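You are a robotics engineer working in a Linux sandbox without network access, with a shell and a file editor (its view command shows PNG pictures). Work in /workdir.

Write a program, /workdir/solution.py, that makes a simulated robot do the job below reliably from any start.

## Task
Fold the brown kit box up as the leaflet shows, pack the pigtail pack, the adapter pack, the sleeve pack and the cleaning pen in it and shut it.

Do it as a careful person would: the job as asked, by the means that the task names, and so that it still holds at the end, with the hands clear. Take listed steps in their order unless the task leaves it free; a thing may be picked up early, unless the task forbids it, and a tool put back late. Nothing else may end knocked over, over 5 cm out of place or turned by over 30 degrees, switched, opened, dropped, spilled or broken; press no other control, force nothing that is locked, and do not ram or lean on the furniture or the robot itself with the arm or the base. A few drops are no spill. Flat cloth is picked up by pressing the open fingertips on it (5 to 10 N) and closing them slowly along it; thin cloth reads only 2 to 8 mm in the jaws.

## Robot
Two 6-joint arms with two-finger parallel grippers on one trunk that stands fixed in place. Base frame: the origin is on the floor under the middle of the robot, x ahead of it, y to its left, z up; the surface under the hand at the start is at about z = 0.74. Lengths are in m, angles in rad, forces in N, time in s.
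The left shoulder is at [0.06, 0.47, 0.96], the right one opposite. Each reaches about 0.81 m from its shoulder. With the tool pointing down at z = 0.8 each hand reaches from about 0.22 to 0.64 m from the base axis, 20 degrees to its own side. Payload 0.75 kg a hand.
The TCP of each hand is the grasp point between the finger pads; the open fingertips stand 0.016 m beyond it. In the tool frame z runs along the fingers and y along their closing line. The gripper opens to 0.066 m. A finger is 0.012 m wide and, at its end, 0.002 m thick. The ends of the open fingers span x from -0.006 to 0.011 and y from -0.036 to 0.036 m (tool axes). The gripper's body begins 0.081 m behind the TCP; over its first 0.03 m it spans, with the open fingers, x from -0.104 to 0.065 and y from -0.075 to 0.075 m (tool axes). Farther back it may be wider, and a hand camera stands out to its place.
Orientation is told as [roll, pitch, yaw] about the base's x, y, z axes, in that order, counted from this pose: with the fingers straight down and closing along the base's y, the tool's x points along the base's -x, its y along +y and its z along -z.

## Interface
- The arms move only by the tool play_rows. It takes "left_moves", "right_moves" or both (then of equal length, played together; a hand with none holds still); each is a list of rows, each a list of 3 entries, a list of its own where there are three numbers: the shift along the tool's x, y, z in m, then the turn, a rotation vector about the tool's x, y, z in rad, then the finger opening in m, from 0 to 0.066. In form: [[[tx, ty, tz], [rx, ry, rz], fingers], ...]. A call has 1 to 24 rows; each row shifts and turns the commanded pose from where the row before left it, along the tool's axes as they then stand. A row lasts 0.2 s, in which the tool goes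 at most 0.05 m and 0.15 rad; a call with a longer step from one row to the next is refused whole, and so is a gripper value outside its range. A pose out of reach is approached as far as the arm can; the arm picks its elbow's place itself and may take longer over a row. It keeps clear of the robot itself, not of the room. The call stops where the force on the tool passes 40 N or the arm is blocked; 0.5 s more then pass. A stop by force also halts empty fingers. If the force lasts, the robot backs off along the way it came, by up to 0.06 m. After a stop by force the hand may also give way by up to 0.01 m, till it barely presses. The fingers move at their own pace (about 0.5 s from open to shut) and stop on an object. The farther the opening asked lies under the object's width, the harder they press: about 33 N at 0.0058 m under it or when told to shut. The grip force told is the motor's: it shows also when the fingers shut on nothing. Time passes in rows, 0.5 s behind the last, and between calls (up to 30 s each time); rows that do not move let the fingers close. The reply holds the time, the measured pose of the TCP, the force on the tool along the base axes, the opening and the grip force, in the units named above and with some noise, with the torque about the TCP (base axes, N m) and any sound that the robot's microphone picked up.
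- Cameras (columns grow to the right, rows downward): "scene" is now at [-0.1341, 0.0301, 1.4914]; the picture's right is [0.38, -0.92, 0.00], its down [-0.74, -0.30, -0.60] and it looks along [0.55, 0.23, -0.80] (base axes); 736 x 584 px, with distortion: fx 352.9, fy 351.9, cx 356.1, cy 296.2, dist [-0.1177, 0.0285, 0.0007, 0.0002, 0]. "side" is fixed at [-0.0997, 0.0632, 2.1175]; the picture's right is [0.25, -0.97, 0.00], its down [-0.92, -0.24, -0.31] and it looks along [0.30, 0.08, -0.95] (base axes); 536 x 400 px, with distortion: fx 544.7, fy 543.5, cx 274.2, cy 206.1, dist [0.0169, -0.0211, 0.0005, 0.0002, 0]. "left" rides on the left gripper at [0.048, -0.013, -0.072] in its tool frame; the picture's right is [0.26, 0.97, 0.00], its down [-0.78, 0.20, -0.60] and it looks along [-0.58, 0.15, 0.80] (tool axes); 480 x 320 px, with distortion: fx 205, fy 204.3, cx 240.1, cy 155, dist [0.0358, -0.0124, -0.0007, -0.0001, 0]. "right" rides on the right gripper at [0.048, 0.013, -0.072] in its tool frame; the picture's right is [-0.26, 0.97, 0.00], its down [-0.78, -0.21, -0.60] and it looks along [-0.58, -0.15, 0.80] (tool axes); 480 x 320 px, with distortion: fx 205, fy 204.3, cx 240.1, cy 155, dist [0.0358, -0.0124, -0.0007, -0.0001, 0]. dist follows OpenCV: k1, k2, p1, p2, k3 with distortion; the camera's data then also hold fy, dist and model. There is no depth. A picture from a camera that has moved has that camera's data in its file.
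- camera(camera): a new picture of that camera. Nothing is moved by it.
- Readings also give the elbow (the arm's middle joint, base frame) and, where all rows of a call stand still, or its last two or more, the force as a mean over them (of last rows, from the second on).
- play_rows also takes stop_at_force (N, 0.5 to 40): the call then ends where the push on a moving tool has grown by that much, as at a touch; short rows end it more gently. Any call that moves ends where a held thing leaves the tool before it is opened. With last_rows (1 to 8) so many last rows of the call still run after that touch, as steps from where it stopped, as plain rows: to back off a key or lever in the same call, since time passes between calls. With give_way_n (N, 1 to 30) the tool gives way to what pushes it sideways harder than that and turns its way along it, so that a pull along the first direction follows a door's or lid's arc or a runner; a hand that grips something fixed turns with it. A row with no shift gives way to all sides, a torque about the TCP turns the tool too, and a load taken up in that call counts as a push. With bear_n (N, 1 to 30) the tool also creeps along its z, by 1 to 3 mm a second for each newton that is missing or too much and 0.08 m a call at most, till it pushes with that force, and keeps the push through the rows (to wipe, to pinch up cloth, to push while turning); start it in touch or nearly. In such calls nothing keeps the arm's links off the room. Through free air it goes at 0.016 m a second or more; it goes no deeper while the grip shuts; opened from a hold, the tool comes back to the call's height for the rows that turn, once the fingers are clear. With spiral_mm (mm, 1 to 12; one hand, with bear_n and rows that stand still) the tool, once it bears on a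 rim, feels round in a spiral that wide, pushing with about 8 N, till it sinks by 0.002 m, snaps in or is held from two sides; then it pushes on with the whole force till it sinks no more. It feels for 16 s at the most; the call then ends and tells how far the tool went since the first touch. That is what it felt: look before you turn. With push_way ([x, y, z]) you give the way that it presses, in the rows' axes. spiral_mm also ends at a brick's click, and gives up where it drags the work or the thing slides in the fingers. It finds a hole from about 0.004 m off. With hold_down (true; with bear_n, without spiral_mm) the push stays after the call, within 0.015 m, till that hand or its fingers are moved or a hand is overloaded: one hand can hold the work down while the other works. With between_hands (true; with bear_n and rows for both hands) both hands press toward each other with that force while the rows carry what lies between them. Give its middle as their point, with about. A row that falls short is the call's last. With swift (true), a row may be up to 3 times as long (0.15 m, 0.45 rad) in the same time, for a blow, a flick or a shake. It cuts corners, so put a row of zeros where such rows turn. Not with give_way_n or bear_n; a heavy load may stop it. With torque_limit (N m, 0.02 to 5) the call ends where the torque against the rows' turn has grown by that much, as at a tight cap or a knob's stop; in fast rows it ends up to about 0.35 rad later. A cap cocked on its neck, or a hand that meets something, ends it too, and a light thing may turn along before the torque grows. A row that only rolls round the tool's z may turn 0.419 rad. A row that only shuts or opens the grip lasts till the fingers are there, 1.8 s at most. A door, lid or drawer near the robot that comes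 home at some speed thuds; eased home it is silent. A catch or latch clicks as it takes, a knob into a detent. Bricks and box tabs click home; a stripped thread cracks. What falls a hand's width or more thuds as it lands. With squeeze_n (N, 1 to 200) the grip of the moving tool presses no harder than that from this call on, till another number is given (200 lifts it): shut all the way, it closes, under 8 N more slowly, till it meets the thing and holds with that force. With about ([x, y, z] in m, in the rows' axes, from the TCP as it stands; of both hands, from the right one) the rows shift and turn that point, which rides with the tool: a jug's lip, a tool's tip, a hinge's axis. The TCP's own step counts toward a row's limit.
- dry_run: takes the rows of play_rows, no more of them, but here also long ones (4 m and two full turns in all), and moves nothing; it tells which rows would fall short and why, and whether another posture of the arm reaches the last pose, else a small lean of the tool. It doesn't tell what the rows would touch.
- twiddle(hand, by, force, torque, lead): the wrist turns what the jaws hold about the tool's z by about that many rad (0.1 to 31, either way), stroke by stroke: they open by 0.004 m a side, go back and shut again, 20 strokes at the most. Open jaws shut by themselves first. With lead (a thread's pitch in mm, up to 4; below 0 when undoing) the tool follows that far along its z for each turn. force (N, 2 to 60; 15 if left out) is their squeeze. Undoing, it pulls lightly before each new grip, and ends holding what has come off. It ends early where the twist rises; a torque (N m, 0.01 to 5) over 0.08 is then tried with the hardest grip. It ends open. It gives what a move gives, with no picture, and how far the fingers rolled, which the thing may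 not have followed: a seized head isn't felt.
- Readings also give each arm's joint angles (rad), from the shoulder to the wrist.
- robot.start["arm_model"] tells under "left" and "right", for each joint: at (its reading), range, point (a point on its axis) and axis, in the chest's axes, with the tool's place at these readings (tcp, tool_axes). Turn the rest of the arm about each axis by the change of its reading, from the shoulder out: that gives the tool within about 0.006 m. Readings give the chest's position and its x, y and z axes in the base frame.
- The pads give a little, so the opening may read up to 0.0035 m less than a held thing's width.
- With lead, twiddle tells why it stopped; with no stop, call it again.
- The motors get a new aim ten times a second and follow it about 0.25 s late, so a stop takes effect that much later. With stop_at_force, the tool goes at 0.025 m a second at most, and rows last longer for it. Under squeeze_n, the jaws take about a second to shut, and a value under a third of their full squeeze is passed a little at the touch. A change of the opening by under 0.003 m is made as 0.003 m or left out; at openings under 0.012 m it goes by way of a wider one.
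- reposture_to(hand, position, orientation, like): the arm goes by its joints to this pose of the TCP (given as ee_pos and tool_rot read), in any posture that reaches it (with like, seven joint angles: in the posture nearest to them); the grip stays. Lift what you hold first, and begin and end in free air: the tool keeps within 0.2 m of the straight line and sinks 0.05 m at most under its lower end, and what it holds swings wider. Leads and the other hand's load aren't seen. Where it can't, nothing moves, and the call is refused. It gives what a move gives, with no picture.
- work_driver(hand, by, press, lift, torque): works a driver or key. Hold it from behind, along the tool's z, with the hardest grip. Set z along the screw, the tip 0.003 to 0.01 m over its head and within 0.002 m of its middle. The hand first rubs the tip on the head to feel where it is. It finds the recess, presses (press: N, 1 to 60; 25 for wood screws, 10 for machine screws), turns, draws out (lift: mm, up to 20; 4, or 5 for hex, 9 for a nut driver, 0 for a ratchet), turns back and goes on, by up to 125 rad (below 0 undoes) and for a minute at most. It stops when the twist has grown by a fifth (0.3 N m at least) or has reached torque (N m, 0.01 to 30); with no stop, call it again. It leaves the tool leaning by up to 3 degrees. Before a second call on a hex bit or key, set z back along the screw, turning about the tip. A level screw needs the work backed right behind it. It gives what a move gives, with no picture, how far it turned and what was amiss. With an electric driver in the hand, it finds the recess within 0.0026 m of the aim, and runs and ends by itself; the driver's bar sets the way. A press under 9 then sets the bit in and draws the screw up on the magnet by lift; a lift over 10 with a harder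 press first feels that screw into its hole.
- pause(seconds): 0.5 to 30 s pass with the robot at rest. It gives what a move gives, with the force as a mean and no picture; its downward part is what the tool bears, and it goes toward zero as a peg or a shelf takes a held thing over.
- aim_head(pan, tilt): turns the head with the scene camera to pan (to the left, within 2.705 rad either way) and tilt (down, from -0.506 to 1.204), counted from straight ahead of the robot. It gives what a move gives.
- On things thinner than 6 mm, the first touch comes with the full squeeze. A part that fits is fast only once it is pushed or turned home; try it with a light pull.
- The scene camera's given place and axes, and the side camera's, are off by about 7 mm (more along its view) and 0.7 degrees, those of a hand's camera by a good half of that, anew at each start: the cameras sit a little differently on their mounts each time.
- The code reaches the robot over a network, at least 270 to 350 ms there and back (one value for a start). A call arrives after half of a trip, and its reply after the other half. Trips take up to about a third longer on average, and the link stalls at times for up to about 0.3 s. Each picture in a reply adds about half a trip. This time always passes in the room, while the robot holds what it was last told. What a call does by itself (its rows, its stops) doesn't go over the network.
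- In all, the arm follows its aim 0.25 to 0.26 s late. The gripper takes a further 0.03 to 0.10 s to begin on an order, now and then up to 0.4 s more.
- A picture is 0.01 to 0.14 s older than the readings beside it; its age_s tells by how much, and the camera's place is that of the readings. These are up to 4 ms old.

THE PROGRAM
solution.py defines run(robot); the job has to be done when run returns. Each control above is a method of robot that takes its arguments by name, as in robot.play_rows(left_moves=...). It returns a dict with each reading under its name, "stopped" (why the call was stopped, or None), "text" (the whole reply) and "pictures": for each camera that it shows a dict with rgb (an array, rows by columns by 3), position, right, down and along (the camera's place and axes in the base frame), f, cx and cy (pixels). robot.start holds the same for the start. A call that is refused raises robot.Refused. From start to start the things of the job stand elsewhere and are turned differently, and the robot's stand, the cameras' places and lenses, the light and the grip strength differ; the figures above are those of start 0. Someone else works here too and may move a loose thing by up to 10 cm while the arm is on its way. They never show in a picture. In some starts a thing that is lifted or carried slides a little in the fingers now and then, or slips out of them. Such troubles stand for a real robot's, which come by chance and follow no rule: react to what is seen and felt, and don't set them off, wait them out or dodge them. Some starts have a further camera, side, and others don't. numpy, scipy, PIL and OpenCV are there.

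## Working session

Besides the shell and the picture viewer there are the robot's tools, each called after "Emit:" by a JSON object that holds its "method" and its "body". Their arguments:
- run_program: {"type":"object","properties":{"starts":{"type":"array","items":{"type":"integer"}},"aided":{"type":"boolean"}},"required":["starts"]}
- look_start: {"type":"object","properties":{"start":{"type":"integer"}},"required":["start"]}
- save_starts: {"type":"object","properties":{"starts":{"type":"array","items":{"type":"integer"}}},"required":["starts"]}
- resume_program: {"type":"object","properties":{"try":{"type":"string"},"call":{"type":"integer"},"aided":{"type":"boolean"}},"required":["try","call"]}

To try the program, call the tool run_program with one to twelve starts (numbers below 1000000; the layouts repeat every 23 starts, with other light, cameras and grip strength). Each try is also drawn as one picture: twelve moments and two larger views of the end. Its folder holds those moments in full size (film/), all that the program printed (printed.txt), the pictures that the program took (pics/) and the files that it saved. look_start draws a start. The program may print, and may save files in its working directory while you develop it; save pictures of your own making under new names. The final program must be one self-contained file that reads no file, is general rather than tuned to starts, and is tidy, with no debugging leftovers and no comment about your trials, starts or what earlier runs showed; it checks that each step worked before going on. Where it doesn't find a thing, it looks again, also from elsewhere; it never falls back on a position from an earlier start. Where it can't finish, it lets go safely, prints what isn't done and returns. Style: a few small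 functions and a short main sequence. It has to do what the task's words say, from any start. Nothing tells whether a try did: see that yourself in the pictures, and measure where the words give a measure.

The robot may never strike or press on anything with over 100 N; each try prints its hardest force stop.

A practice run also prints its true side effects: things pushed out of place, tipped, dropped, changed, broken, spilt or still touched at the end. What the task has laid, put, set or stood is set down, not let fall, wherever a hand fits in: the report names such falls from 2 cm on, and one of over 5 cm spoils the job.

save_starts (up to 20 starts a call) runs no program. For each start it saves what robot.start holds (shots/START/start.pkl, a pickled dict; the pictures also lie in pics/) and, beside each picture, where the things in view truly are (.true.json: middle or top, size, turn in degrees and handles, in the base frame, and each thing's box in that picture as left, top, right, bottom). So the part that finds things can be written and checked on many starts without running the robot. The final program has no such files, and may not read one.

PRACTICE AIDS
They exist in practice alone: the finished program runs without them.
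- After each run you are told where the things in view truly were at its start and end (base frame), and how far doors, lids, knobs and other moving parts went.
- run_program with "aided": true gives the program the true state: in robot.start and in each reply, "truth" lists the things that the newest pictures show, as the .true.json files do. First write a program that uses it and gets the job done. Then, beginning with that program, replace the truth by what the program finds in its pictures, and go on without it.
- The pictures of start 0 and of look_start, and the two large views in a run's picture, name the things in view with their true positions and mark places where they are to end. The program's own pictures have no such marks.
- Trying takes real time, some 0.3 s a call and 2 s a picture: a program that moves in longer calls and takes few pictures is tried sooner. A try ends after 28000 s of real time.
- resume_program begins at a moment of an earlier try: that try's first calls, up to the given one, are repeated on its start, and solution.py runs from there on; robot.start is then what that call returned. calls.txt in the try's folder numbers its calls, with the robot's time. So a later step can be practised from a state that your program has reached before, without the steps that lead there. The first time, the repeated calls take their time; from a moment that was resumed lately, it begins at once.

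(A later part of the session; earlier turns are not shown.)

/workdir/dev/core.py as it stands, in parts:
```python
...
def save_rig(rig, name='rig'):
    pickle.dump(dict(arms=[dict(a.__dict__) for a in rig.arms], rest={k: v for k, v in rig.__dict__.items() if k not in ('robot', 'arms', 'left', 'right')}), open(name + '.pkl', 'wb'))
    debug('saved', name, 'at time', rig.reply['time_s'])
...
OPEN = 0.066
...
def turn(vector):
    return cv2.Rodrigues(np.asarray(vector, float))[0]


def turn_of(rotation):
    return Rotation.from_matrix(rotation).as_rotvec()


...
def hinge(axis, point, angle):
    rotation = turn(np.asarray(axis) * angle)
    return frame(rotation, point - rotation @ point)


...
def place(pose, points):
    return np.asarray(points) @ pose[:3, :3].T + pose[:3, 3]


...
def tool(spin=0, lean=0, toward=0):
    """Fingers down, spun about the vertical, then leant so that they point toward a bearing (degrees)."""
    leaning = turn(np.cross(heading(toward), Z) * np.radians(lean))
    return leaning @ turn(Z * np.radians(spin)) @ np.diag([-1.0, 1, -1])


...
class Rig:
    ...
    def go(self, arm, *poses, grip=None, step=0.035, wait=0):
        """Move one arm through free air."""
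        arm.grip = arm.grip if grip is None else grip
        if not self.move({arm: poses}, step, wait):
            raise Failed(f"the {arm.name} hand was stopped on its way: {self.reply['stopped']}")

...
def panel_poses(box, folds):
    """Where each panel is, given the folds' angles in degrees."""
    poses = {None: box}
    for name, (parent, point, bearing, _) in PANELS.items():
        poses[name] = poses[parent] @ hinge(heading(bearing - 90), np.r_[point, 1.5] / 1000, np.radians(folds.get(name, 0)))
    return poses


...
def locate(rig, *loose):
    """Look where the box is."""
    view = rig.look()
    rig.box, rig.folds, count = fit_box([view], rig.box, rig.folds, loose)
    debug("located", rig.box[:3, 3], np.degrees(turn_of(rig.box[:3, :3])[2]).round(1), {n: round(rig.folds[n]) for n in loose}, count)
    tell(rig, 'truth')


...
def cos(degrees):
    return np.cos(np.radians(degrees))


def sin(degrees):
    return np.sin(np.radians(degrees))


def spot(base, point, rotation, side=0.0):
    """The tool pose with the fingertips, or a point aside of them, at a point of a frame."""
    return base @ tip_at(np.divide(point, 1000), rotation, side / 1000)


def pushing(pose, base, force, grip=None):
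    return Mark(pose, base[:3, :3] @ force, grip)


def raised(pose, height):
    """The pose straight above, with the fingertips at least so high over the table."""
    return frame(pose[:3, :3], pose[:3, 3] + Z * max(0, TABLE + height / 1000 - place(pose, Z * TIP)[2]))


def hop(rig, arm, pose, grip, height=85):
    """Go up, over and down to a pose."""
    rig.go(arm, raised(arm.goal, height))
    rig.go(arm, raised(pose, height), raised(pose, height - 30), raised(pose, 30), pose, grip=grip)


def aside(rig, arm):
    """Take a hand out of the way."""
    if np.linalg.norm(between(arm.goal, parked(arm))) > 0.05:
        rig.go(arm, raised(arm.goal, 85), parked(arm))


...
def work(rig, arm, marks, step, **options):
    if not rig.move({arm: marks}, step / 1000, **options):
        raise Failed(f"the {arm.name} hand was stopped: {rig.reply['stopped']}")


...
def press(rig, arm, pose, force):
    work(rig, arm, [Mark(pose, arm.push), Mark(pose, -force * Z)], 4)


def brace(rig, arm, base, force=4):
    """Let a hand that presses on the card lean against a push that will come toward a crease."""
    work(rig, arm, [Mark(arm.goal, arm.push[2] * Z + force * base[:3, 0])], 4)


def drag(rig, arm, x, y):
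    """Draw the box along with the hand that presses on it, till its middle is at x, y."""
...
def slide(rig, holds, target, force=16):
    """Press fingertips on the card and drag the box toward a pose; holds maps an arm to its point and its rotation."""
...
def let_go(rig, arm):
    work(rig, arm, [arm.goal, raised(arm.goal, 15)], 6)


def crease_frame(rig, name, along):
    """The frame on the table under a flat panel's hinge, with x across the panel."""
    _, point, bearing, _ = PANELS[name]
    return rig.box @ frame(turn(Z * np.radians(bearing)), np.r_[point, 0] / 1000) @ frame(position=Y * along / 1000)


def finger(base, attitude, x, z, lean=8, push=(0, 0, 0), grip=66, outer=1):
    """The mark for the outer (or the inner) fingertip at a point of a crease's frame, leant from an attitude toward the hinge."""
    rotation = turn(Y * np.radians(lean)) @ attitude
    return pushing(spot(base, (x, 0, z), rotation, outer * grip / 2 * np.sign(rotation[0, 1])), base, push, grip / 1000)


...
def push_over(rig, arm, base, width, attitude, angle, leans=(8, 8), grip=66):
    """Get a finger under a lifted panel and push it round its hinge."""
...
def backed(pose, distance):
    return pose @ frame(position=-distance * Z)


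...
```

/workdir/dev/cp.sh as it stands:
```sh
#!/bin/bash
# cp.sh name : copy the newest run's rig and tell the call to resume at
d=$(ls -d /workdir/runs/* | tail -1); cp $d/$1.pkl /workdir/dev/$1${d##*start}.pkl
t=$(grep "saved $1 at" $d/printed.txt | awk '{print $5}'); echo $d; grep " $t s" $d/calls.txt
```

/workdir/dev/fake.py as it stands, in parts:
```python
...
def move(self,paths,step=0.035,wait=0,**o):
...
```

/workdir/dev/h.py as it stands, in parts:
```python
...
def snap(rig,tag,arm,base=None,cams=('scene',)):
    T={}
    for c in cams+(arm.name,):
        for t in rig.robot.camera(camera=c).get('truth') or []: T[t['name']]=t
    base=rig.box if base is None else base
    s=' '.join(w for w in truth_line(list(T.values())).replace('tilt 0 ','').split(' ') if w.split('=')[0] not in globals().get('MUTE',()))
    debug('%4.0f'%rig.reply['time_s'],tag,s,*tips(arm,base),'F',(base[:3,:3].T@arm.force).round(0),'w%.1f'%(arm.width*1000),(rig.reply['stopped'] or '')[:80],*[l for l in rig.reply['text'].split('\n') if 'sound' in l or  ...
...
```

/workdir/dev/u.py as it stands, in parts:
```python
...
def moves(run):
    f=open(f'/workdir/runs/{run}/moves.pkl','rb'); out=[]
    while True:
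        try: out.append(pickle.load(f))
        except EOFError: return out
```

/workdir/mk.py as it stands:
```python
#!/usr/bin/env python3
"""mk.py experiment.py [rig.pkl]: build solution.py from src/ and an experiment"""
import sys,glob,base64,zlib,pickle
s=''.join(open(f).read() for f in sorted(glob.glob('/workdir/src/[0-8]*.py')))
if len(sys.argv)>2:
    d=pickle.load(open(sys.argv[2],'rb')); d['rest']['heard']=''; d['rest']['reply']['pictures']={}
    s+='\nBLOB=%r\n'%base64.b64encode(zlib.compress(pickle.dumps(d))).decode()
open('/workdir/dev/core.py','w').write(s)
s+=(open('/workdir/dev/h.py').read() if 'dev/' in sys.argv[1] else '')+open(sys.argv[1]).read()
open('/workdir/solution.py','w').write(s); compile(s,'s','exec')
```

```bash
cd /workdir && dev/cp.sh wings && cat > dev/e33.py <<'E'
MUTE=('LBe','RBe','LFe','RFe','Ls','Rs','FW','WT','IW')
def on_lid(rig,back,lid,point):
    return 1000*place(panel_poses(np.eye(4),{'back wall':back,'lid':lid})['lid'],np.divide(point,1000))
def trial(rig,L,R):
    def at(a,lean,up=0):
        return spot(rig.box,on_lid(rig,a,0,(-83.5,245,22+up)),turn(X*np.radians(a))@turn(Y*np.radians(10))@tool(-90,lean-a,90))
    hop(rig,L,at(0,-15,30),.04,100); work(rig,L,[at(0,-15)],10); L.grip=0; rig.move({L:[L.goal]},wait=4,squeeze_n=8); snap(rig,'pinched',L)
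    work(rig,L,[at(a,np.interp(a,(0,40),(-15,20))) for a in (5,10,20,30,40,50,60,66)],12,wait=1); snap(rig,'up',L)
    work(rig,L,[at(a,np.interp(a,(0,40),(-15,20))) for a in (50,40,30,20)],12,wait=1); snap(rig,'back',L)
    L.grip=.03; rig.move({L:[L.goal]},wait=3,squeeze_n=200); snap(rig,'open',L)
    rig.go(L,backed(L.goal,.06)); 
    hop(rig,L,spot(rig.box,(0,350,20),tool(0,52,-90)),0,130); snap(rig,'behind',L)
    save_rig(rig,'raised')
    def push(t,f=1.5):
        back=min(.58*t,88 if t<178 else 90); d=np.interp(t,(60,180),(150,135))
        p=on_lid(rig,back,t-back,(0,144.5+d,-2-max(0,24*np.tan(np.radians(60-t)))))
        return pushing(spot(rig.box,p,tool(0,np.interp(t,(30,70,130,170),(52,58,55,44)),-90)),rig.box,f*np.array([0,-sin(t),cos(t)]))
    work(rig,L,[spot(rig.box,(0,305,20),tool(0,52,-90))],10); snap(rig,'under',L)
    for tt in ((25,35,45,60),(70,80,90),(100,110,120),(130,),(140,),(150,),(160,),(170,),(180,)):
        work(rig,L,[push(t) for t in tt],12,wait=1); snap(rig,str(tt[-1]),L,cams=('scene','right'))
    for f in (6,12):
        work(rig,L,[push(180,f)],4,wait=1); snap(rig,'press',L,cams=('scene','right'))
    let_go(rig,R); aside(rig,R); work(rig,L,[L.goal,raised(L.goal,90)],5); aside(rig,L); snap(rig,'end',L)
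E
./mk.py dev/e33.py dev/wings7.pkl && dev/fake.py
```

```text
/workdir/runs/071_start7
543 951.1 s play_rows
ok, about 62 s
```

Emit:
{"method": "resume_program", "body": {"try": "071_start7", "call": 543, "aided": true}}

```text
start 7: the program ran to its end; ended at 1040 s after 73 calls; force stops 0; side effects: kit box flap is still touched; kit box does not stay where it was left; kit pigtails does not stay where it was left; kit cleaner does not stay where it was left; kit adapters does not stay where it was left; kit sleeves does not stay where it was left; picture: runs/072_start7/film.png
truly, at the start (base frame, m): brown kit box middle [0.398, 0.134, 0.741], turned 4.0 degrees; pigtail pack middle [0.546, -0.128, 0.75], turned 83.0 degrees; brown kit box inside top [0.398, 0.136, 0.743], turned 4.0 degrees; adapter pack middle [0.391, -0.226, 0.751], turned 18.0 degrees; sleeve pack middle [0.463, -0.126, 0.749], turned 102.0 degrees; cleaning pen middle [0.318, -0.105, 0.749], turned -67.0 degrees; brown kit box left side middle [0.28, 0.125, 0.741], turned to 0.0 degrees (shut 90.0, open 0.0); brown kit box inner wall middle [0.411, -0.043, 0.741], turned to -0.0 degrees (shut 90.0, open 0.0); brown kit box left back ear middle [0.271, 0.242, 0.741], turned to 0.0 degrees (shut 90.0, open 0.0); brown kit box back wall middle [0.389, 0.252, 0.741], turned to -0.0 degrees (shut 90.0, open 0.0); brown kit box left front ear middle [0.289, 0.008, 0.741], turned to -0.0 degrees (shut 90.0, open 0.0); brown kit box wall top middle [0.409, -0.013, 0.741], turned to -0.0 degrees (shut 90.0, open 0.0); brown kit box front wall middle [0.407, 0.016, 0.741], turned to -0.0 degrees (shut 90.0, open 0.0); brown kit box right side middle [0.515, 0.143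, 0.741], turned to 0.0 degrees (shut 90.0, open 0.0); brown kit box right back ear middle [0.506, 0.261, 0.741], turned to 0.0 degrees (shut 90.0, open 0.0); brown kit box left lid wing middle [0.272, 0.36, 0.741], turned to 0.0 degrees (shut 90.0, open 0.0)
truly, at the end (base frame, m): brown kit box middle [0.293, 0.452, 0.858], turned -16.0 degrees; pigtail pack middle [0.241, 0.446, 0.818], turned 60.0 degrees; brown kit box inside top [0.293, 0.451, 0.86], turned -16.0 degrees; adapter pack middle [0.247, 0.456, 0.884], turned 60.0 degrees; sleeve pack middle [0.32, 0.424, 0.811], turned 58.0 degrees; cleaning pen middle [0.295, 0.433, 0.818], turned -126.0 degrees; brown kit box left lid wing middle [0.218, 0.455, 1.091], turned to 98.7 degrees (shut 90.0, open 0.0); brown kit box lid middle [0.304, 0.453, 1.087], turned to 8.8 degrees (shut 90.0, open 0.0); brown kit box lid flap middle [0.299, 0.419, 1.178], turned to 67.4 degrees (shut 90.0, open 0.0); brown kit box right lid wing middle [0.38, 0.41, 1.083], turned to 98.4 degrees (shut 90.0, open 0.0); brown kit box back wall middle [0.303, 0.466, 0.975], turned to 9.6 degrees (shut 90.0, open 0.0); brown kit box left back ear middle [0.234, 0.457, 0.951], turned to 91.9 degrees (shut 90.0, open 0.0); brown kit box right back ear middle [0.354, 0.423, 0.946], turned to 91.7 degrees (shut 90.0, open 0.0); brown kit box left side middle [0.198, 0.451, 0.867], turned to 89.8 degrees (shut 90.0, open 0.0); brown kit box right side middle [0.374, 0.402, 0.859], turned to 89.8 degrees (shut 90.0, open 0.0); brown kit box wall top middle [0.272, 0.388, 0.78], turned to 94.8 degrees (shut 90.0, open 0.0)
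truly, parts that move: brown kit box left side turns from 90 (shut) to 0 (open) degrees: 0 at the start, 0 to 89.8 on the way, 89.8 at the end; brown kit box inner wall turns from 90 (shut) to 0 (open) degrees: -0 at the start, -0 to 85.2 on the way, 84.4 at the end; brown kit box left back ear turns from 90 (shut) to 0 (open) degrees: 0 at the start, 0 to 91.9 on the way, 91.9 at the end; brown kit box back wall turns from 90 (shut) to 0 (open) degrees: -0 at the start, -0 to 90.5 on the way, 9.6 at the end; brown kit box left front ear turns from 90 (shut) to 0 (open) degrees: -0 at the start, -0 to 89.6 on the way, 89.6 at the end; brown kit box wall top turns from 90 (shut) to 0 (open) degrees: -0 at the start, -0 to 94.8 on the way, 94.8 at the end; brown kit box front wall turns from 90 (shut) to 0 (open) degrees: -0 at the start, -0 to 90.5 on the way, 89.5 at the end; brown kit box right side turns from 90 (shut) to 0 (open) degrees: 0 at the start, 0 to 89.8 on the way, 89.8 at the end
 961 pinched box [0.361, -0.119, 0.741] yaw 3.0 | Lw=100 Lid=-1 Fl=102 BW=1 [-85.6 241.9  21.6] [-83.4 241.9  21.2] F [ 1. -2.  2.] w2.3 
 968 up box [0.362, -0.118, 0.745] yaw 3.0 tilt 2 | Lw=99 Lid=6 Fl=102 BW=57 [-82.6 133.1 150.1] [-80.3 133.4 150. ] F [-3.  8. -1.] w2.3 
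 972 back box [0.362, -0.118, 0.742] yaw 3.0 | Lw=99 Fl=102 BW=21 [-85.8 224.8  74.8] [-83.5 225.   74.5] F [  4. -10.  -4.] w2.3 
 975 open box [0.362, -0.118, 0.741] yaw 3.0 | Lw=99 Lid=-1 Fl=102 BW=19 [-98.  225.5  77.2] [-68.  227.4  72.4] F [ 2. -4. -3.] w30.4 
 983 behind box [0.362, -0.118, 0.741] yaw 3.0 | Fl=102 Lid=-1 Rw=98 Lw=99 [  0.6 345.1  21.4] [  0.6 345.1  21.4] F [-3.  1.  4.] w0.0 
saved raised at time 982.8
 986 under box [0.362, -0.118, 0.741] yaw 3.0 | Fl=102 Lid=-1 Rw=98 Lw=99 [ -1.  298.3  23.4] [ -1.  298.3  23.4] F [-4.  2.  4.] w0.0 
 991 60 box [0.362, -0.118, 0.742] yaw 3.0 | Fl=102 Lid=7 Lw=99 Rw=98 BW=51 [ -4.  206.7 161.8] [ -4.  206.7 161.8] F [ 1. -0. -6.] w0.0 
 995 90 box [0.362, -0.118, 0.741] yaw 3.0 | Fl=102 Lid=9 Lw=99 Rw=98 BW=75 [ -4.2 121.8 190.5] [ -4.2 121.8 190.5] F [-4.  7.  1.] w0.0 
1000 120 box [0.362, -0.118, 0.742] yaw 3.0 | Fl=102 Lid=24 Lw=99 Rw=98 BW=90 [ -3.   37.1 176.9] [ -3.   37.1 176.9] F [-5.  8.  2.] w0.0 
1002 130 box [0.362, -0.118, 0.742] yaw 3.0 | Fl=102 Lid=36 Lw=99 Rw=98 BW=90 [ -2.4  12.8 162.7] [ -2.4  12.8 162.7] F [-5.  8.  2.] w0.0 
1005 140 box [0.362, -0.118, 0.741] yaw 3.0 | Lid=47 Fl=102 Lw=99 Rw=98 BW=90 [ -2.   -8.1 145.2] [ -2.   -8.1 145.2] F [-6.  9.  2.] w0.0 
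1008 150 box [0.362, -0.118, 0.741] yaw 3.0 | Lid=59 Fl=102 Lw=99 Rw=98 BW=90 [ -1.9 -26.6 125.5] [ -1.9 -26.6 125.5] F [-4. 11.  2.] w0.0 
1013 160 box [0.362, -0.118, 0.741] yaw 3.0 | Fl=102 Lw=99 Lid=28 Rw=98 [ -3.1   9.1 231.9] [ -3.1   9.1 231.9] F [ 2. -1. -4.] w0.0 
1017 170 box [0.362, -0.118, 0.741] yaw 3.0 | Lw=99 Lid=28 Rw=98 [ -3.6 -31.2 143. ] [ -3.6 -31.2 143. ] F [-6. 10.  2.] w0.0 
1020 180 box [0.362, -0.118, 0.741] yaw 3.0 | BW=44 Lw=99 Lid=28 [ -2.4 -45.   96.7] [ -2.4 -45.   96.7] F [-6. 11.  2.] w0.0 
1023 press box [0.362, -0.118, 0.741] yaw 3.0 | BW=44 Lw=99 Lid=28 [ -6.6 -38.7  79.9] [ -6.6 -38.7  79.9] F [ 1. -3.  2.] w0.0 
1026 press box [0.362, -0.118, 0.741] yaw 3.0 | BW=44 Lw=99 Lid=28 [-11.2 -32.5  64.9] [-11.2 -32.5  64.9] F [-2.  5.  2.] w0.0 
1039 end box [0.306, 0.448, 0.859] yaw -15.0 tilt 80 | Lw=99 Lid=9 Fl=67 Rw=98 BW=10 [-91.9 478.2 320.4] [-91.9 478.2 320.4] F [ 4. -4.  0.] w0.0
```

```bash
cd /workdir && cat > dev/moves.py <<'E'
import pickle,glob,sys,numpy as np
np.set_printoptions(suppress=True,precision=3,linewidth=200)
f=open(glob.glob('/workdir/runs/%s*'%sys.argv[1])[0]+'/moves.pkl','rb'); M=[]
try:
    while 1: M.append(pickle.load(f))
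except EOFError: pass
for m in M:
    if float(sys.argv[2])<=m['t']<=float(sys.argv[3]):
        print(m['t'],m['n'],[l for l in m['text'].split('\n') if not l.startswith(('time_s','left_','right_','chest','head'))])
        for n in m['n']:
            a=m['arms'][n[:-6]]; print('   q',a['q'],'aim',a['aim'],'F',a['force'],'p',a['pose'][:3,3],'cmd',a['command'][:3,3])
E
python3 dev/moves.py 072 1003 1027
```

```text
1005.4 {'left_moves': 4} ["left joints allow a turn about the tool's z of: [3.316, -2.793]"]
   q [0.986 0.755 1.242 0.9   0.569 0.25 ] aim [0.981 0.747 1.254 0.91  0.566 0.24 ] F [-6.   9.1  1.9] p [ 0.364 -0.114  0.896] cmd [ 0.344 -0.117  0.882]
1008.4 {'left_moves': 4} ["left joints allow a turn about the tool's z of: [3.491, -2.618]"]
   q [1.012 0.85  1.099 0.736 0.598 0.425] aim [1.007 0.841 1.115 0.756 0.591 0.405] F [-4.8 10.6  2.2] p [ 0.365 -0.133  0.877] cmd [ 0.346 -0.135  0.862]
1012.8 {'left_moves': 11} ["left joints allow a turn about the tool's z of: [3.665, -2.269]"]
   q [0.984 0.626 1.116 0.526 0.8   0.654] aim [0.977 0.619 1.13  0.537 0.792 0.642] F [ 1.8 -1.4 -3.7] p [ 0.363 -0.098  0.984] cmd [ 0.354 -0.096  0.99 ]
1016.9 {'left_moves': 9} ["left joints allow a turn about the tool's z of: [3.665, -2.269]"]
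   q [1.033 0.876 0.932 0.469 0.756 0.705] aim [1.025 0.862 0.953 0.49  0.742 0.684] F [-6.   9.9  2.2] p [ 0.363 -0.139  0.895] cmd [ 0.352 -0.139  0.883]
1020.2 {'left_moves': 6} ["left joints allow a turn about the tool's z of: [3.665, -2.269]"]
   q [1.043 0.997 0.854 0.489 0.716 0.685] aim [1.038 0.982 0.881 0.513 0.695 0.66 ] F [-6.  10.6  1.7] p [ 0.365 -0.153  0.849] cmd [ 0.352 -0.153  0.836]
1023.2 {'left_moves': 3} ["left joints allow a turn about the tool's z of: [3.665, -2.269]"]
   q [1.043 1.007 0.879 0.496 0.717 0.669] aim [1.038 0.982 0.881 0.513 0.695 0.66 ] F [ 1.3 -2.7  1.9] p [ 0.361 -0.147  0.833] cmd [ 0.346 -0.144  0.817]
1026.0 {'left_moves': 3} ["left joints allow a turn about the tool's z of: [3.665, -2.269]"]
   q [1.043 1.023 0.881 0.485 0.742 0.672] aim [1.038 0.982 0.881 0.513 0.695 0.66 ] F [-2.4  4.6  2. ] p [ 0.357 -0.141  0.818] cmd [ 0.342 -0.137  0.8  ]
```

View /workdir/runs/072_start7/film.png

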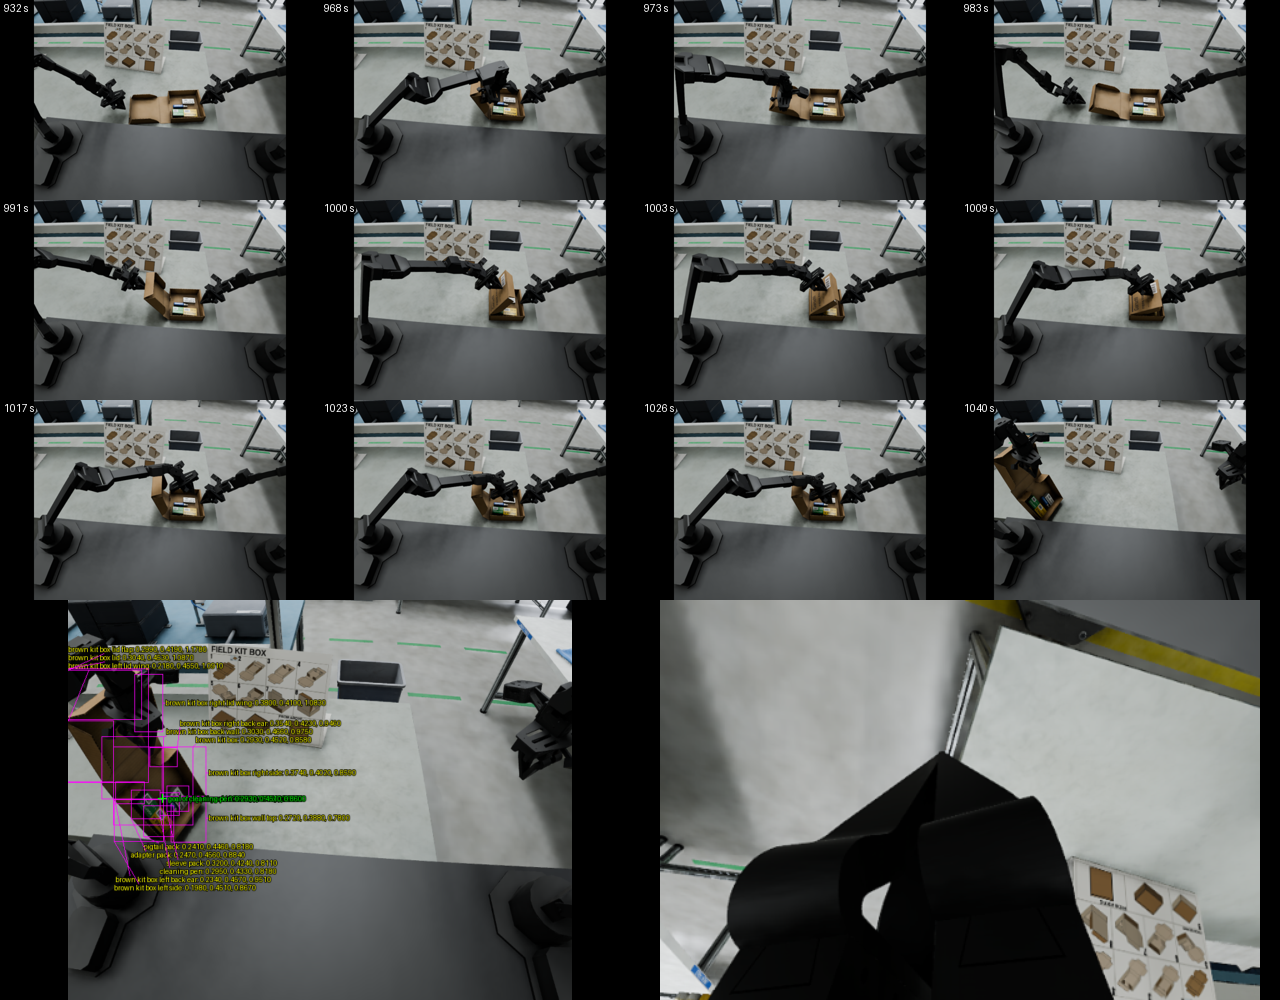

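```bash
cd /workdir && dev/cp.sh raised && cat > dev/e34.py <<'E'
MUTE=('LBe','RBe','LFe','RFe','Ls','Rs','FW','WT','IW')
def on_lid(rig,back,lid,point):
    return 1000*place(panel_poses(np.eye(4),{'back wall':back,'lid':lid})['lid'],np.divide(point,1000))
def trial(rig,L,R):
    def push(t,f=1.5):
        back=min(.88*t,90); d=np.interp(t,(60,180),(145,135))
        p=on_lid(rig,back,t-back,(0,144.5+d,-2-24*np.tan(np.radians(max(0,60-t)))))
        return pushing(spot(rig.box,p,tool(0,np.interp(t,(30,70,130,170),(52,58,55,44)),-90)),rig.box,f*np.array([0,-sin(t),cos(t)]))
    work(rig,L,[spot(rig.box,(0,305,20),tool(0,52,-90))],10)
    for tt in ((25,35,45,60,70,80,90,100,110,120,130,140,150),(160,),(165,),(170,),(175,),(180,)):
        work(rig,L,[push(t) for t in tt],12,wait=1); snap(rig,str(tt[-1]),L,cams=('scene','right'))
    for f in (6,12):
        work(rig,L,[push(180,f)],4,wait=1); snap(rig,'press',L,cams=('scene','right'))
    let_go(rig,R); aside(rig,R); work(rig,L,[L.goal,raised(L.goal,90)],5); snap(rig,'off',L); rig.robot.pause(seconds=5); snap(rig,'end',L)
E
./mk.py dev/e34.py dev/raised7.pkl
```

```text
/workdir/runs/072_start7
561 982.8 s play_rows
```

Emit:
{"method": "resume_program", "body": {"try": "072_start7", "call": 561, "aided": true}}

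```text
start 7: the program ran to its end; ended at 1031 s after 42 calls; force stops 0; side effects: kit box lid is still touched; picture: runs/073_start7/film.png
truly, at the start (base frame, m): brown kit box middle [0.398, 0.134, 0.741], turned 4.0 degrees; pigtail pack middle [0.546, -0.128, 0.75], turned 83.0 degrees; brown kit box inside top [0.398, 0.136, 0.743], turned 4.0 degrees; adapter pack middle [0.391, -0.226, 0.751], turned 18.0 degrees; sleeve pack middle [0.463, -0.126, 0.749], turned 102.0 degrees; cleaning pen middle [0.318, -0.105, 0.749], turned -67.0 degrees; brown kit box left side middle [0.28, 0.125, 0.741], turned to 0.0 degrees (shut 90.0, open 0.0); brown kit box inner wall middle [0.411, -0.043, 0.741], turned to -0.0 degrees (shut 90.0, open 0.0); brown kit box left back ear middle [0.271, 0.242, 0.741], turned to 0.0 degrees (shut 90.0, open 0.0); brown kit box back wall middle [0.389, 0.252, 0.741], turned to -0.0 degrees (shut 90.0, open 0.0); brown kit box left front ear middle [0.289, 0.008, 0.741], turned to -0.0 degrees (shut 90.0, open 0.0); brown kit box wall top middle [0.409, -0.013, 0.741], turned to -0.0 degrees (shut 90.0, open 0.0); brown kit box front wall middle [0.407, 0.016, 0.741], turned to -0.0 degrees (shut 90.0, open 0.0); brown kit box right side middle [0.515, 0.143, 0.741], turned to 0.0 degrees (shut 90.0, open 0.0); brown kit box right back ear middle [0.506, 0.261, 0.741], turned to 0.0 degrees (shut 90.0, open 0.0); brown kit box left lid wing middle [0.272, 0.36, 0.741], turned to 0.0 degrees (shut 90.0, open 0.0)
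truly, at the end (base frame, m): brown kit box middle [0.361, -0.116, 0.742], turned 2.0 degrees; pigtail pack middle [0.316, -0.132, 0.753], turned 91.0 degrees; brown kit box inside top [0.361, -0.115, 0.743], turned 2.0 degrees; adapter pack middle [0.318, -0.064, 0.754], turned 91.0 degrees; sleeve pack middle [0.398, -0.129, 0.752], turned 91.0 degrees; cleaning pen middle [0.367, -0.092, 0.752], turned -90.0 degrees; brown kit box lid flap middle [0.364, -0.189, 0.823], turned to 102.1 degrees (shut 90.0, open 0.0); brown kit box lid middle [0.36, -0.104, 0.82], turned to 77.0 degrees (shut 90.0, open 0.0); brown kit box wall top middle [0.365, -0.205, 0.794], turned to 94.8 degrees (shut 90.0, open 0.0); brown kit box inner wall middle [0.365, -0.201, 0.768], turned to 84.4 degrees (shut 90.0, open 0.0); brown kit box front wall middle [0.365, -0.208, 0.768], turned to 89.5 degrees (shut 90.0, open 0.0); brown kit box left lid wing middle [0.277, -0.117, 0.801], turned to 98.7 degrees (shut 90.0, open 0.0); brown kit box right lid wing middle [0.445, -0.11, 0.801], turned to 98.4 degrees (shut 90.0, open 0.0); brown kit box left side middle [0.269, -0.12, 0.768], turned to 89.8 degrees (shut 90.0, open 0.0); brown kit box right side middle [0.452, -0.112, 0.768], turned to 89.8 degrees (shut 90.0, open 0.0); brown kit box back wall middle [0.357, -0.023, 0.768], turned to 86.1 degrees (shut 90.0, open 0.0)
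truly, parts that move: brown kit box left side turns from 90 (shut) to 0 (open) degrees: 0 at the start, 0 to 89.8 on the way, 89.8 at the end; brown kit box inner wall turns from 90 (shut) to 0 (open) degrees: -0 at the start, -0 to 85.1 on the way, 84.4 at the end; brown kit box left back ear turns from 90 (shut) to 0 (open) degrees: 0 at the start, 0 to 91.9 on the way, 91.9 at the end; brown kit box back wall turns from 90 (shut) to 0 (open) degrees: -0 at the start, -0 to 90.5 on the way, 86.1 at the end; brown kit box left front ear turns from 90 (shut) to 0 (open) degrees: -0 at the start, -0 to -0 on the way, -0 at the end; brown kit box wall top turns from 90 (shut) to 0 (open) degrees: -0 at the start, -0 to 94.9 on the way, 94.8 at the end; brown kit box front wall turns from 90 (shut) to 0 (open) degrees: -0 at the start, -0 to 90.4 on the way, 89.5 at the end; brown kit box right side turns from 90 (shut) to 0 (open) degrees: 0 at the start, 0 to 89.8 on the way, 89.8 at the end
 995 150 box [0.362, -0.118, 0.741] yaw 3.0 | Fl=102 Lid=59 Lw=99 Rw=98 BW=90 [ -3.  -28.8 126. ] [ -3.  -28.8 126. ] F [-6. 10.  3.] w0.0 
 998 160 box [0.362, -0.118, 0.741] yaw 3.0 | Fl=102 Lid=69 Lw=99 Rw=98 BW=90 [ -3.  -39.7 103.7] [ -3.  -39.7 103.7] F [-6. 11.  3.] w0.0 
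1001 165 box [0.362, -0.118, 0.741] yaw 3.0 | Fl=103 Lid=74 Lw=99 Rw=98 BW=90 [ -2.9 -43.1  93.6] [ -2.9 -43.1  93.6] F [-7. 12.  3.] w0.0 
1003 170 box [0.362, -0.118, 0.741] yaw 3.0 | Fl=106 Lid=79 Lw=99 Rw=98 BW=90 [ -2.8 -45.6  81.2] [ -2.8 -45.6  81.2] F [-7. 11.  3.] w0.0 
1006 175 box [0.362, -0.118, 0.741] yaw 3.0 | Fl=111 Lid=84 Lw=99 Rw=98 BW=90 [ -1.5 -48.4  70. ] [ -1.5 -48.4  70. ] F [-4.  8.  4.] w0.0 
1009 180 box [0.362, -0.118, 0.741] yaw 3.0 | Fl=113 Lid=88 Lw=99 Rw=98 BW=88 [ -0.9 -49.3  63.6] [ -0.9 -49.3  63.6] F [-4.  8.  6.] w0.0 
1012 press box [0.362, -0.118, 0.741] yaw 3.0 | Fl=113 Lid=90 Lw=99 Rw=98 BW=87 [ -0.7 -48.1  61.5] [ -0.7 -48.1  61.5] F [ 2. -2. 10.] w0.0 
1014 press box [0.362, -0.118, 0.741] yaw 3.0 | Fl=115 Lid=90 Lw=98 Rw=98 BW=87 [ -1.8 -46.3  61. ] [ -1.8 -46.3  61. ] F [-0.  0. 16.] w0.0 
1024 off box [0.361, -0.116, 0.741] yaw 2.0 | Fl=102 Lid=78 Lw=99 Rw=98 BW=86 [ -1.1 -49.6  96.4] [ -1.1 -49.6  96.4] F [ 6. -9. -5.] w0.0 
1024 end box [0.361, -0.116, 0.742] yaw 2.0 | Fl=102 Lid=77 Lw=99 Rw=98 BW=86 [ -1.1 -49.6  96.4] [ -1.1 -49.6  96.4] F [ 6. -9. -5.] w0.0
```

```bash
cd /workdir && cat > dev/e35.py <<'E'
MUTE=('LBe','RBe','LFe','RFe','Ls','Rs','FW','WT','IW')
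def on_lid(rig,back,lid,point):
    return 1000*place(panel_poses(np.eye(4),{'back wall':back,'lid':lid})['lid'],np.divide(point,1000))
def trial(rig,L,R):
    def push(t,f=1.5):
        back=min(.88*t,90); d=np.interp(t,(60,180),(145,135))
        p=on_lid(rig,back,t-back,(0,144.5+d,-2-24*np.tan(np.radians(max(0,60-t)))))
        return pushing(spot(rig.box,p,tool(0,np.interp(t,(30,70,130,170),(52,58,55,44)),-90)),rig.box,f*np.array([0,-sin(t),cos(t)]))
    work(rig,L,[spot(rig.box,(0,305,20),tool(0,52,-90))],10)
    work(rig,L,[push(t) for t in (25,35,45,60,70,80,90,100,110,120,130,140,150)],12,wait=1)
    snap(rig,'R',R,cams=())
    work(rig,R,[R.goal,spot(rig.box,(0,-110,75),tool(0,40,90)),spot(rig.box,(0,-200,90),tool(-90,55,90))],8); R.grip=OPEN; rig.move({R:[R.goal]},wait=2)
    snap(rig,'ajar',L,cams=('scene','right'))
    save_rig(rig,'ajar')
    for tt in ((160,165),(170,),(175,),(180,)):
        work(rig,L,[push(t) for t in tt],12,wait=1); snap(rig,str(tt[-1]),L,cams=('scene','right'))
    for f in (6,12,22):
        work(rig,L,[push(180,f)],4,wait=1); snap(rig,'press',L,cams=('scene','right'))
    save_rig(rig,'pressed')
    for h in (65,80,110,150):
        work(rig,L,[L.goal,raised(L.goal,h)],5,wait=1); snap(rig,'off',L,cams=('scene','right'))
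E
./mk.py dev/e35.py dev/raised7.pkl; dev/fake.py
```

```text
ok, about 38 s
```

Emit:
{"method": "resume_program", "body": {"try": "072_start7", "call": 561, "aided": true}}

```text
start 7: the program ran to its end; ended at 1040 s after 53 calls; force stops 0; side effects: none; picture: runs/074_start7/film.png
truly, at the start (base frame, m): brown kit box middle [0.398, 0.134, 0.741], turned 4.0 degrees; pigtail pack middle [0.546, -0.128, 0.75], turned 83.0 degrees; brown kit box inside top [0.398, 0.136, 0.743], turned 4.0 degrees; adapter pack middle [0.391, -0.226, 0.751], turned 18.0 degrees; sleeve pack middle [0.463, -0.126, 0.749], turned 102.0 degrees; cleaning pen middle [0.318, -0.105, 0.749], turned -67.0 degrees; brown kit box left side middle [0.28, 0.125, 0.741], turned to 0.0 degrees (shut 90.0, open 0.0); brown kit box inner wall middle [0.411, -0.043, 0.741], turned to -0.0 degrees (shut 90.0, open 0.0); brown kit box left back ear middle [0.271, 0.242, 0.741], turned to 0.0 degrees (shut 90.0, open 0.0); brown kit box back wall middle [0.389, 0.252, 0.741], turned to -0.0 degrees (shut 90.0, open 0.0); brown kit box left front ear middle [0.289, 0.008, 0.741], turned to -0.0 degrees (shut 90.0, open 0.0); brown kit box wall top middle [0.409, -0.013, 0.741], turned to -0.0 degrees (shut 90.0, open 0.0); brown kit box front wall middle [0.407, 0.016, 0.741], turned to -0.0 degrees (shut 90.0, open 0.0); brown kit box right side middle [0.515, 0.143, 0.741], turned to 0.0 degrees (shut 90.0, open 0.0); brown kit box right back ear middle [0.506, 0.261, 0.741], turned to 0.0 degrees (shut 90.0, open 0.0); brown kit box left lid wing middle [0.272, 0.36, 0.741], turned to 0.0 degrees (shut 90.0, open 0.0)
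truly, at the end (base frame, m): brown kit box middle [0.362, -0.119, 0.741], turned 2.0 degrees; pigtail pack middle [0.319, -0.145, 0.753], turned 88.0 degrees; brown kit box inside top [0.362, -0.117, 0.743], turned 2.0 degrees; adapter pack middle [0.322, -0.077, 0.754], turned 88.0 degrees; sleeve pack middle [0.4, -0.145, 0.752], turned 90.0 degrees; cleaning pen middle [0.368, -0.095, 0.752], turned -90.0 degrees; brown kit box lid flap middle [0.364, -0.172, 0.871], turned to 101.6 degrees (shut 90.0, open 0.0); brown kit box lid middle [0.361, -0.092, 0.843], turned to 62.6 degrees (shut 90.0, open 0.0); brown kit box left lid wing middle [0.278, -0.11, 0.828], turned to 98.4 degrees (shut 90.0, open 0.0); brown kit box wall top middle [0.366, -0.207, 0.794], turned to 94.7 degrees (shut 90.0, open 0.0); brown kit box right lid wing middle [0.445, -0.103, 0.828], turned to 98.0 degrees (shut 90.0, open 0.0); brown kit box front wall middle [0.366, -0.211, 0.768], turned to 89.5 degrees (shut 90.0, open 0.0); brown kit box inner wall middle [0.365, -0.203, 0.768], turned to 84.5 degrees (shut 90.0, open 0.0); brown kit box left side middle [0.27, -0.123, 0.768], turned to 89.8 degrees (shut 90.0, open 0.0); brown kit box right side middle [0.453, -0.115, 0.768], turned to 89.8 degrees (shut 90.0, open 0.0); brown kit box back wall middle [0.358, -0.024, 0.768], turned to 83.2 degrees (shut 90.0, open 0.0)
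truly, parts that move: brown kit box left side turns from 90 (shut) to 0 (open) degrees: 0 at the start, 0 to 89.8 on the way, 89.8 at the end; brown kit box inner wall turns from 90 (shut) to 0 (open) degrees: -0 at the start, -0 to 84.5 on the way, 84.5 at the end; brown kit box left back ear turns from 90 (shut) to 0 (open) degrees: 0 at the start, 0 to 0 on the way, 0 at the end; brown kit box back wall turns from 90 (shut) to 0 (open) degrees: -0 at the start, -0 to 90.5 on the way, 83.2 at the end; brown kit box left front ear turns from 90 (shut) to 0 (open) degrees: -0 at the start, -0 to 89.6 on the way, 89.6 at the end; brown kit box wall top turns from 90 (shut) to 0 (open) degrees: -0 at the start, -0 to 94.8 on the way, 94.7 at the end; brown kit box front wall turns from 90 (shut) to 0 (open) degrees: -0 at the start, -0 to 89.5 on the way, 89.5 at the end; brown kit box right side turns from 90 (shut) to 0 (open) degrees: 0 at the start, 0 to 89.8 on the way, 89.8 at the end
 995 R box [0.362, -0.118, 0.741] yaw 3.0 | Fl=102 Lid=59 Lw=99 Rw=98 [ -1.6 -76.9  51.2] [ -1.6 -76.9  51.2] F [-1.  1. 17.] w0.0 
1003 ajar box [0.362, -0.119, 0.741] yaw 2.0 | Fl=102 Lid=59 Lw=99 Rw=98 BW=90 [ -4.2 -29.6 125. ] [ -4.2 -29.6 125. ] F [-1.  2.  1.] w0.0 
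saved ajar at time 1003.2
1006 165 box [0.362, -0.119, 0.741] yaw 2.0 | Lid=74 Fl=102 Lw=99 Rw=98 BW=90 [ -3.8 -43.3  91.4] [ -3.8 -43.3  91.4] F [-6.  9.  2.] w0.0 
1009 170 box [0.362, -0.119, 0.741] yaw 2.0 | Lid=79 Fl=102 Lw=99 Rw=98 BW=90 [ -3.5 -45.7  79.7] [ -3.5 -45.7  79.7] F [-5. 10.  4.] w0.0 
1011 175 box [0.362, -0.119, 0.741] yaw 2.0 | Lid=84 Fl=102 Lw=99 Rw=98 BW=90 [ -3.3 -47.1  69.1] [ -3.3 -47.1  69.1] F [-4.  7.  3.] w0.0 
1014 180 box [0.362, -0.119, 0.741] yaw 2.0 | Lid=90 Fl=102 Lw=99 Rw=98 BW=90 [ -2.9 -47.1  55.3] [ -2.9 -47.1  55.3] F [-6. 11.  3.] w0.0 
1017 press box [0.362, -0.119, 0.741] yaw 2.0 | Lid=92 Fl=102 Lw=99 Rw=98 BW=90 [ -4.7 -44.4  48.8] [ -4.7 -44.4  48.8] F [ 3. -7.  6.] w0.0 
1020 press box [0.362, -0.119, 0.741] yaw 2.0 | Lid=94 Fl=102 Lw=99 Rw=98 BW=89 [ -4.7 -43.   49. ] [ -4.7 -43.   49. ] F [ 5. -7. 12.] w0.0 
1023 press box [0.361, -0.118, 0.741] yaw 2.0 | Lid=95 Fl=101 Lw=98 Rw=98 BW=88 [ -5.  -40.7  48.7] [ -5.  -40.7  48.7] F [ 3. -5. 24.] w0.0 
saved pressed at time 1022.7
1027 off box [0.362, -0.119, 0.741] yaw 2.0 | Fl=102 Lid=86 Lw=98 Rw=98 BW=87 [ -0.4 -49.9  72.6] [ -0.4 -49.9  72.6] F [  6. -10.  -4.] w0.0 
1030 off box [0.362, -0.119, 0.741] yaw 2.0 | Fl=102 Lid=82 Lw=98 Rw=98 BW=87 [ -2.1 -48.9  82.6] [ -2.1 -48.9  82.6] F [ 2. -2. -6.] w0.0 
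1034 off box [0.362, -0.119, 0.741] yaw 2.0 | Fl=102 Lid=72 Lw=98 Rw=98 BW=85 [ -1.6 -48.6 115. ] [ -1.6 -48.6 115. ] F [ 2. -4. -4.] w0.0 
1039 off box [0.362, -0.119, 0.741] yaw 2.0 | Fl=102 Lid=63 Lw=98 Rw=98 BW=83 [ -3.  -48.6 153.6] [ -3.  -48.6 153.6] F [ 1. -3. -5.] w0.0
```

```bash
cd /workdir && cat > dev/e36.py <<'E'
MUTE=('LBe','RBe','LFe','RFe','Ls','Rs','FW','WT','IW')
def hold_lid(rig,x,y=218):
    R=rig.right; rot=tool(70,35,80)
    hop(rig,R,spot(rig.box,(x,y,16),rot),0,85); press(rig,R,spot(rig.box,(x,y,6),rot),18)
def on_lid(rig,back,lid,point):
    return 1000*place(panel_poses(np.eye(4),{'back wall':back,'lid':lid})['lid'],np.divide(point,1000))
def trial(rig,L,R):
    rig.folds.update({'flap':53,'far wing':54,'near wing':99})
    let_go(rig,R)
    hold_lid(rig,-35); drag(rig,R,.35,-.10); brace(rig,R,crease_frame(rig,'far wing',0)); locate(rig)
    base=crease_frame(rig,'far wing',15)
    hop(rig,L,finger(base,tool(90,30,-90),56,20).pose,OPEN)
    push_over(rig,L,base,43.2,tool(90,30,-90),178); rig.folds['far wing']=98
    aside(rig,L); let_go(rig,R)
    rot=tool(0,35,90)
    hop(rig,R,spot(rig.box,(0,-90,86),rot),0,110); locate(rig); work(rig,R,[spot(rig.box,(0,-89,66),rot)],8); press(rig,R,spot(rig.box,(0,-89,57),rot),15); snap(rig,'R',R)
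    slide(rig,{L:((0,230),tool(0,20,-90))},rig.box@hinge(Z,np.array([0,-.088,0]),-1.3*turn_of(rig.box[:3,:3])[2])); aside(rig,L); locate(rig); locate(rig)
    def at(a,lean,up=0):
        return spot(rig.box,on_lid(rig,a,0,(-83.5,245,22+up)),turn(X*np.radians(a))@turn(Y*np.radians(10))@tool(-90,lean-a,90))
    hop(rig,L,at(0,-15,30),.04,100); work(rig,L,[at(0,-15)],10); L.grip=0; rig.move({L:[L.goal]},wait=4,squeeze_n=8); snap(rig,'pinched',L)
    work(rig,L,[at(a,np.interp(a,(0,40),(-15,20))) for a in (5,10,20,30,40,50,60,66,50,40,30,20)],12,wait=1)
    L.grip=.03; rig.move({L:[L.goal]},wait=3,squeeze_n=200); snap(rig,'open',L)
    rig.go(L,backed(L.goal,.06)); 
    hop(rig,L,spot(rig.box,(0,375,20),tool(0,52,-90)),0,140); snap(rig,'behind',L)
    save_rig(rig,'raised')
    def push(t,f=1.5):
        back=min(.88*t,90); d=np.interp(t,(60,180),(145,135))
        p=on_lid(rig,back,t-back,(0,144.5+d,-2-24*np.tan(np.radians(max(0,60-t)))))
        return pushing(spot(rig.box,p,tool(0,np.interp(t,(30,70,130,170),(52,58,55,44)),-90)),rig.box,f*np.array([0,-sin(t),cos(t)]))
    work(rig,L,[spot(rig.box,(0,305,20),tool(0,52,-90))],10); snap(rig,'under',L)
    work(rig,L,[push(t) for t in (25,35,45,60)],12,wait=1); snap(rig,'60',L)
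    work(rig,L,[push(t) for t in (70,80,90,100,110,120,130,140)],12,wait=1); snap(rig,'140',L)
    work(rig,R,[R.goal,spot(rig.box,(0,-110,70),rot),spot(rig.box,(0,-160,90),tool(0,50,90))],8)
    work(rig,L,[push(150)],12,wait=1)
    snap(rig,'ajar',L,cams=('scene','right'))
    save_rig(rig,'ajar')
E
./mk.py dev/e36.py runs/068_start7/wings.pkl; dev/fake.py
```

```text
ok, about 101 s
```

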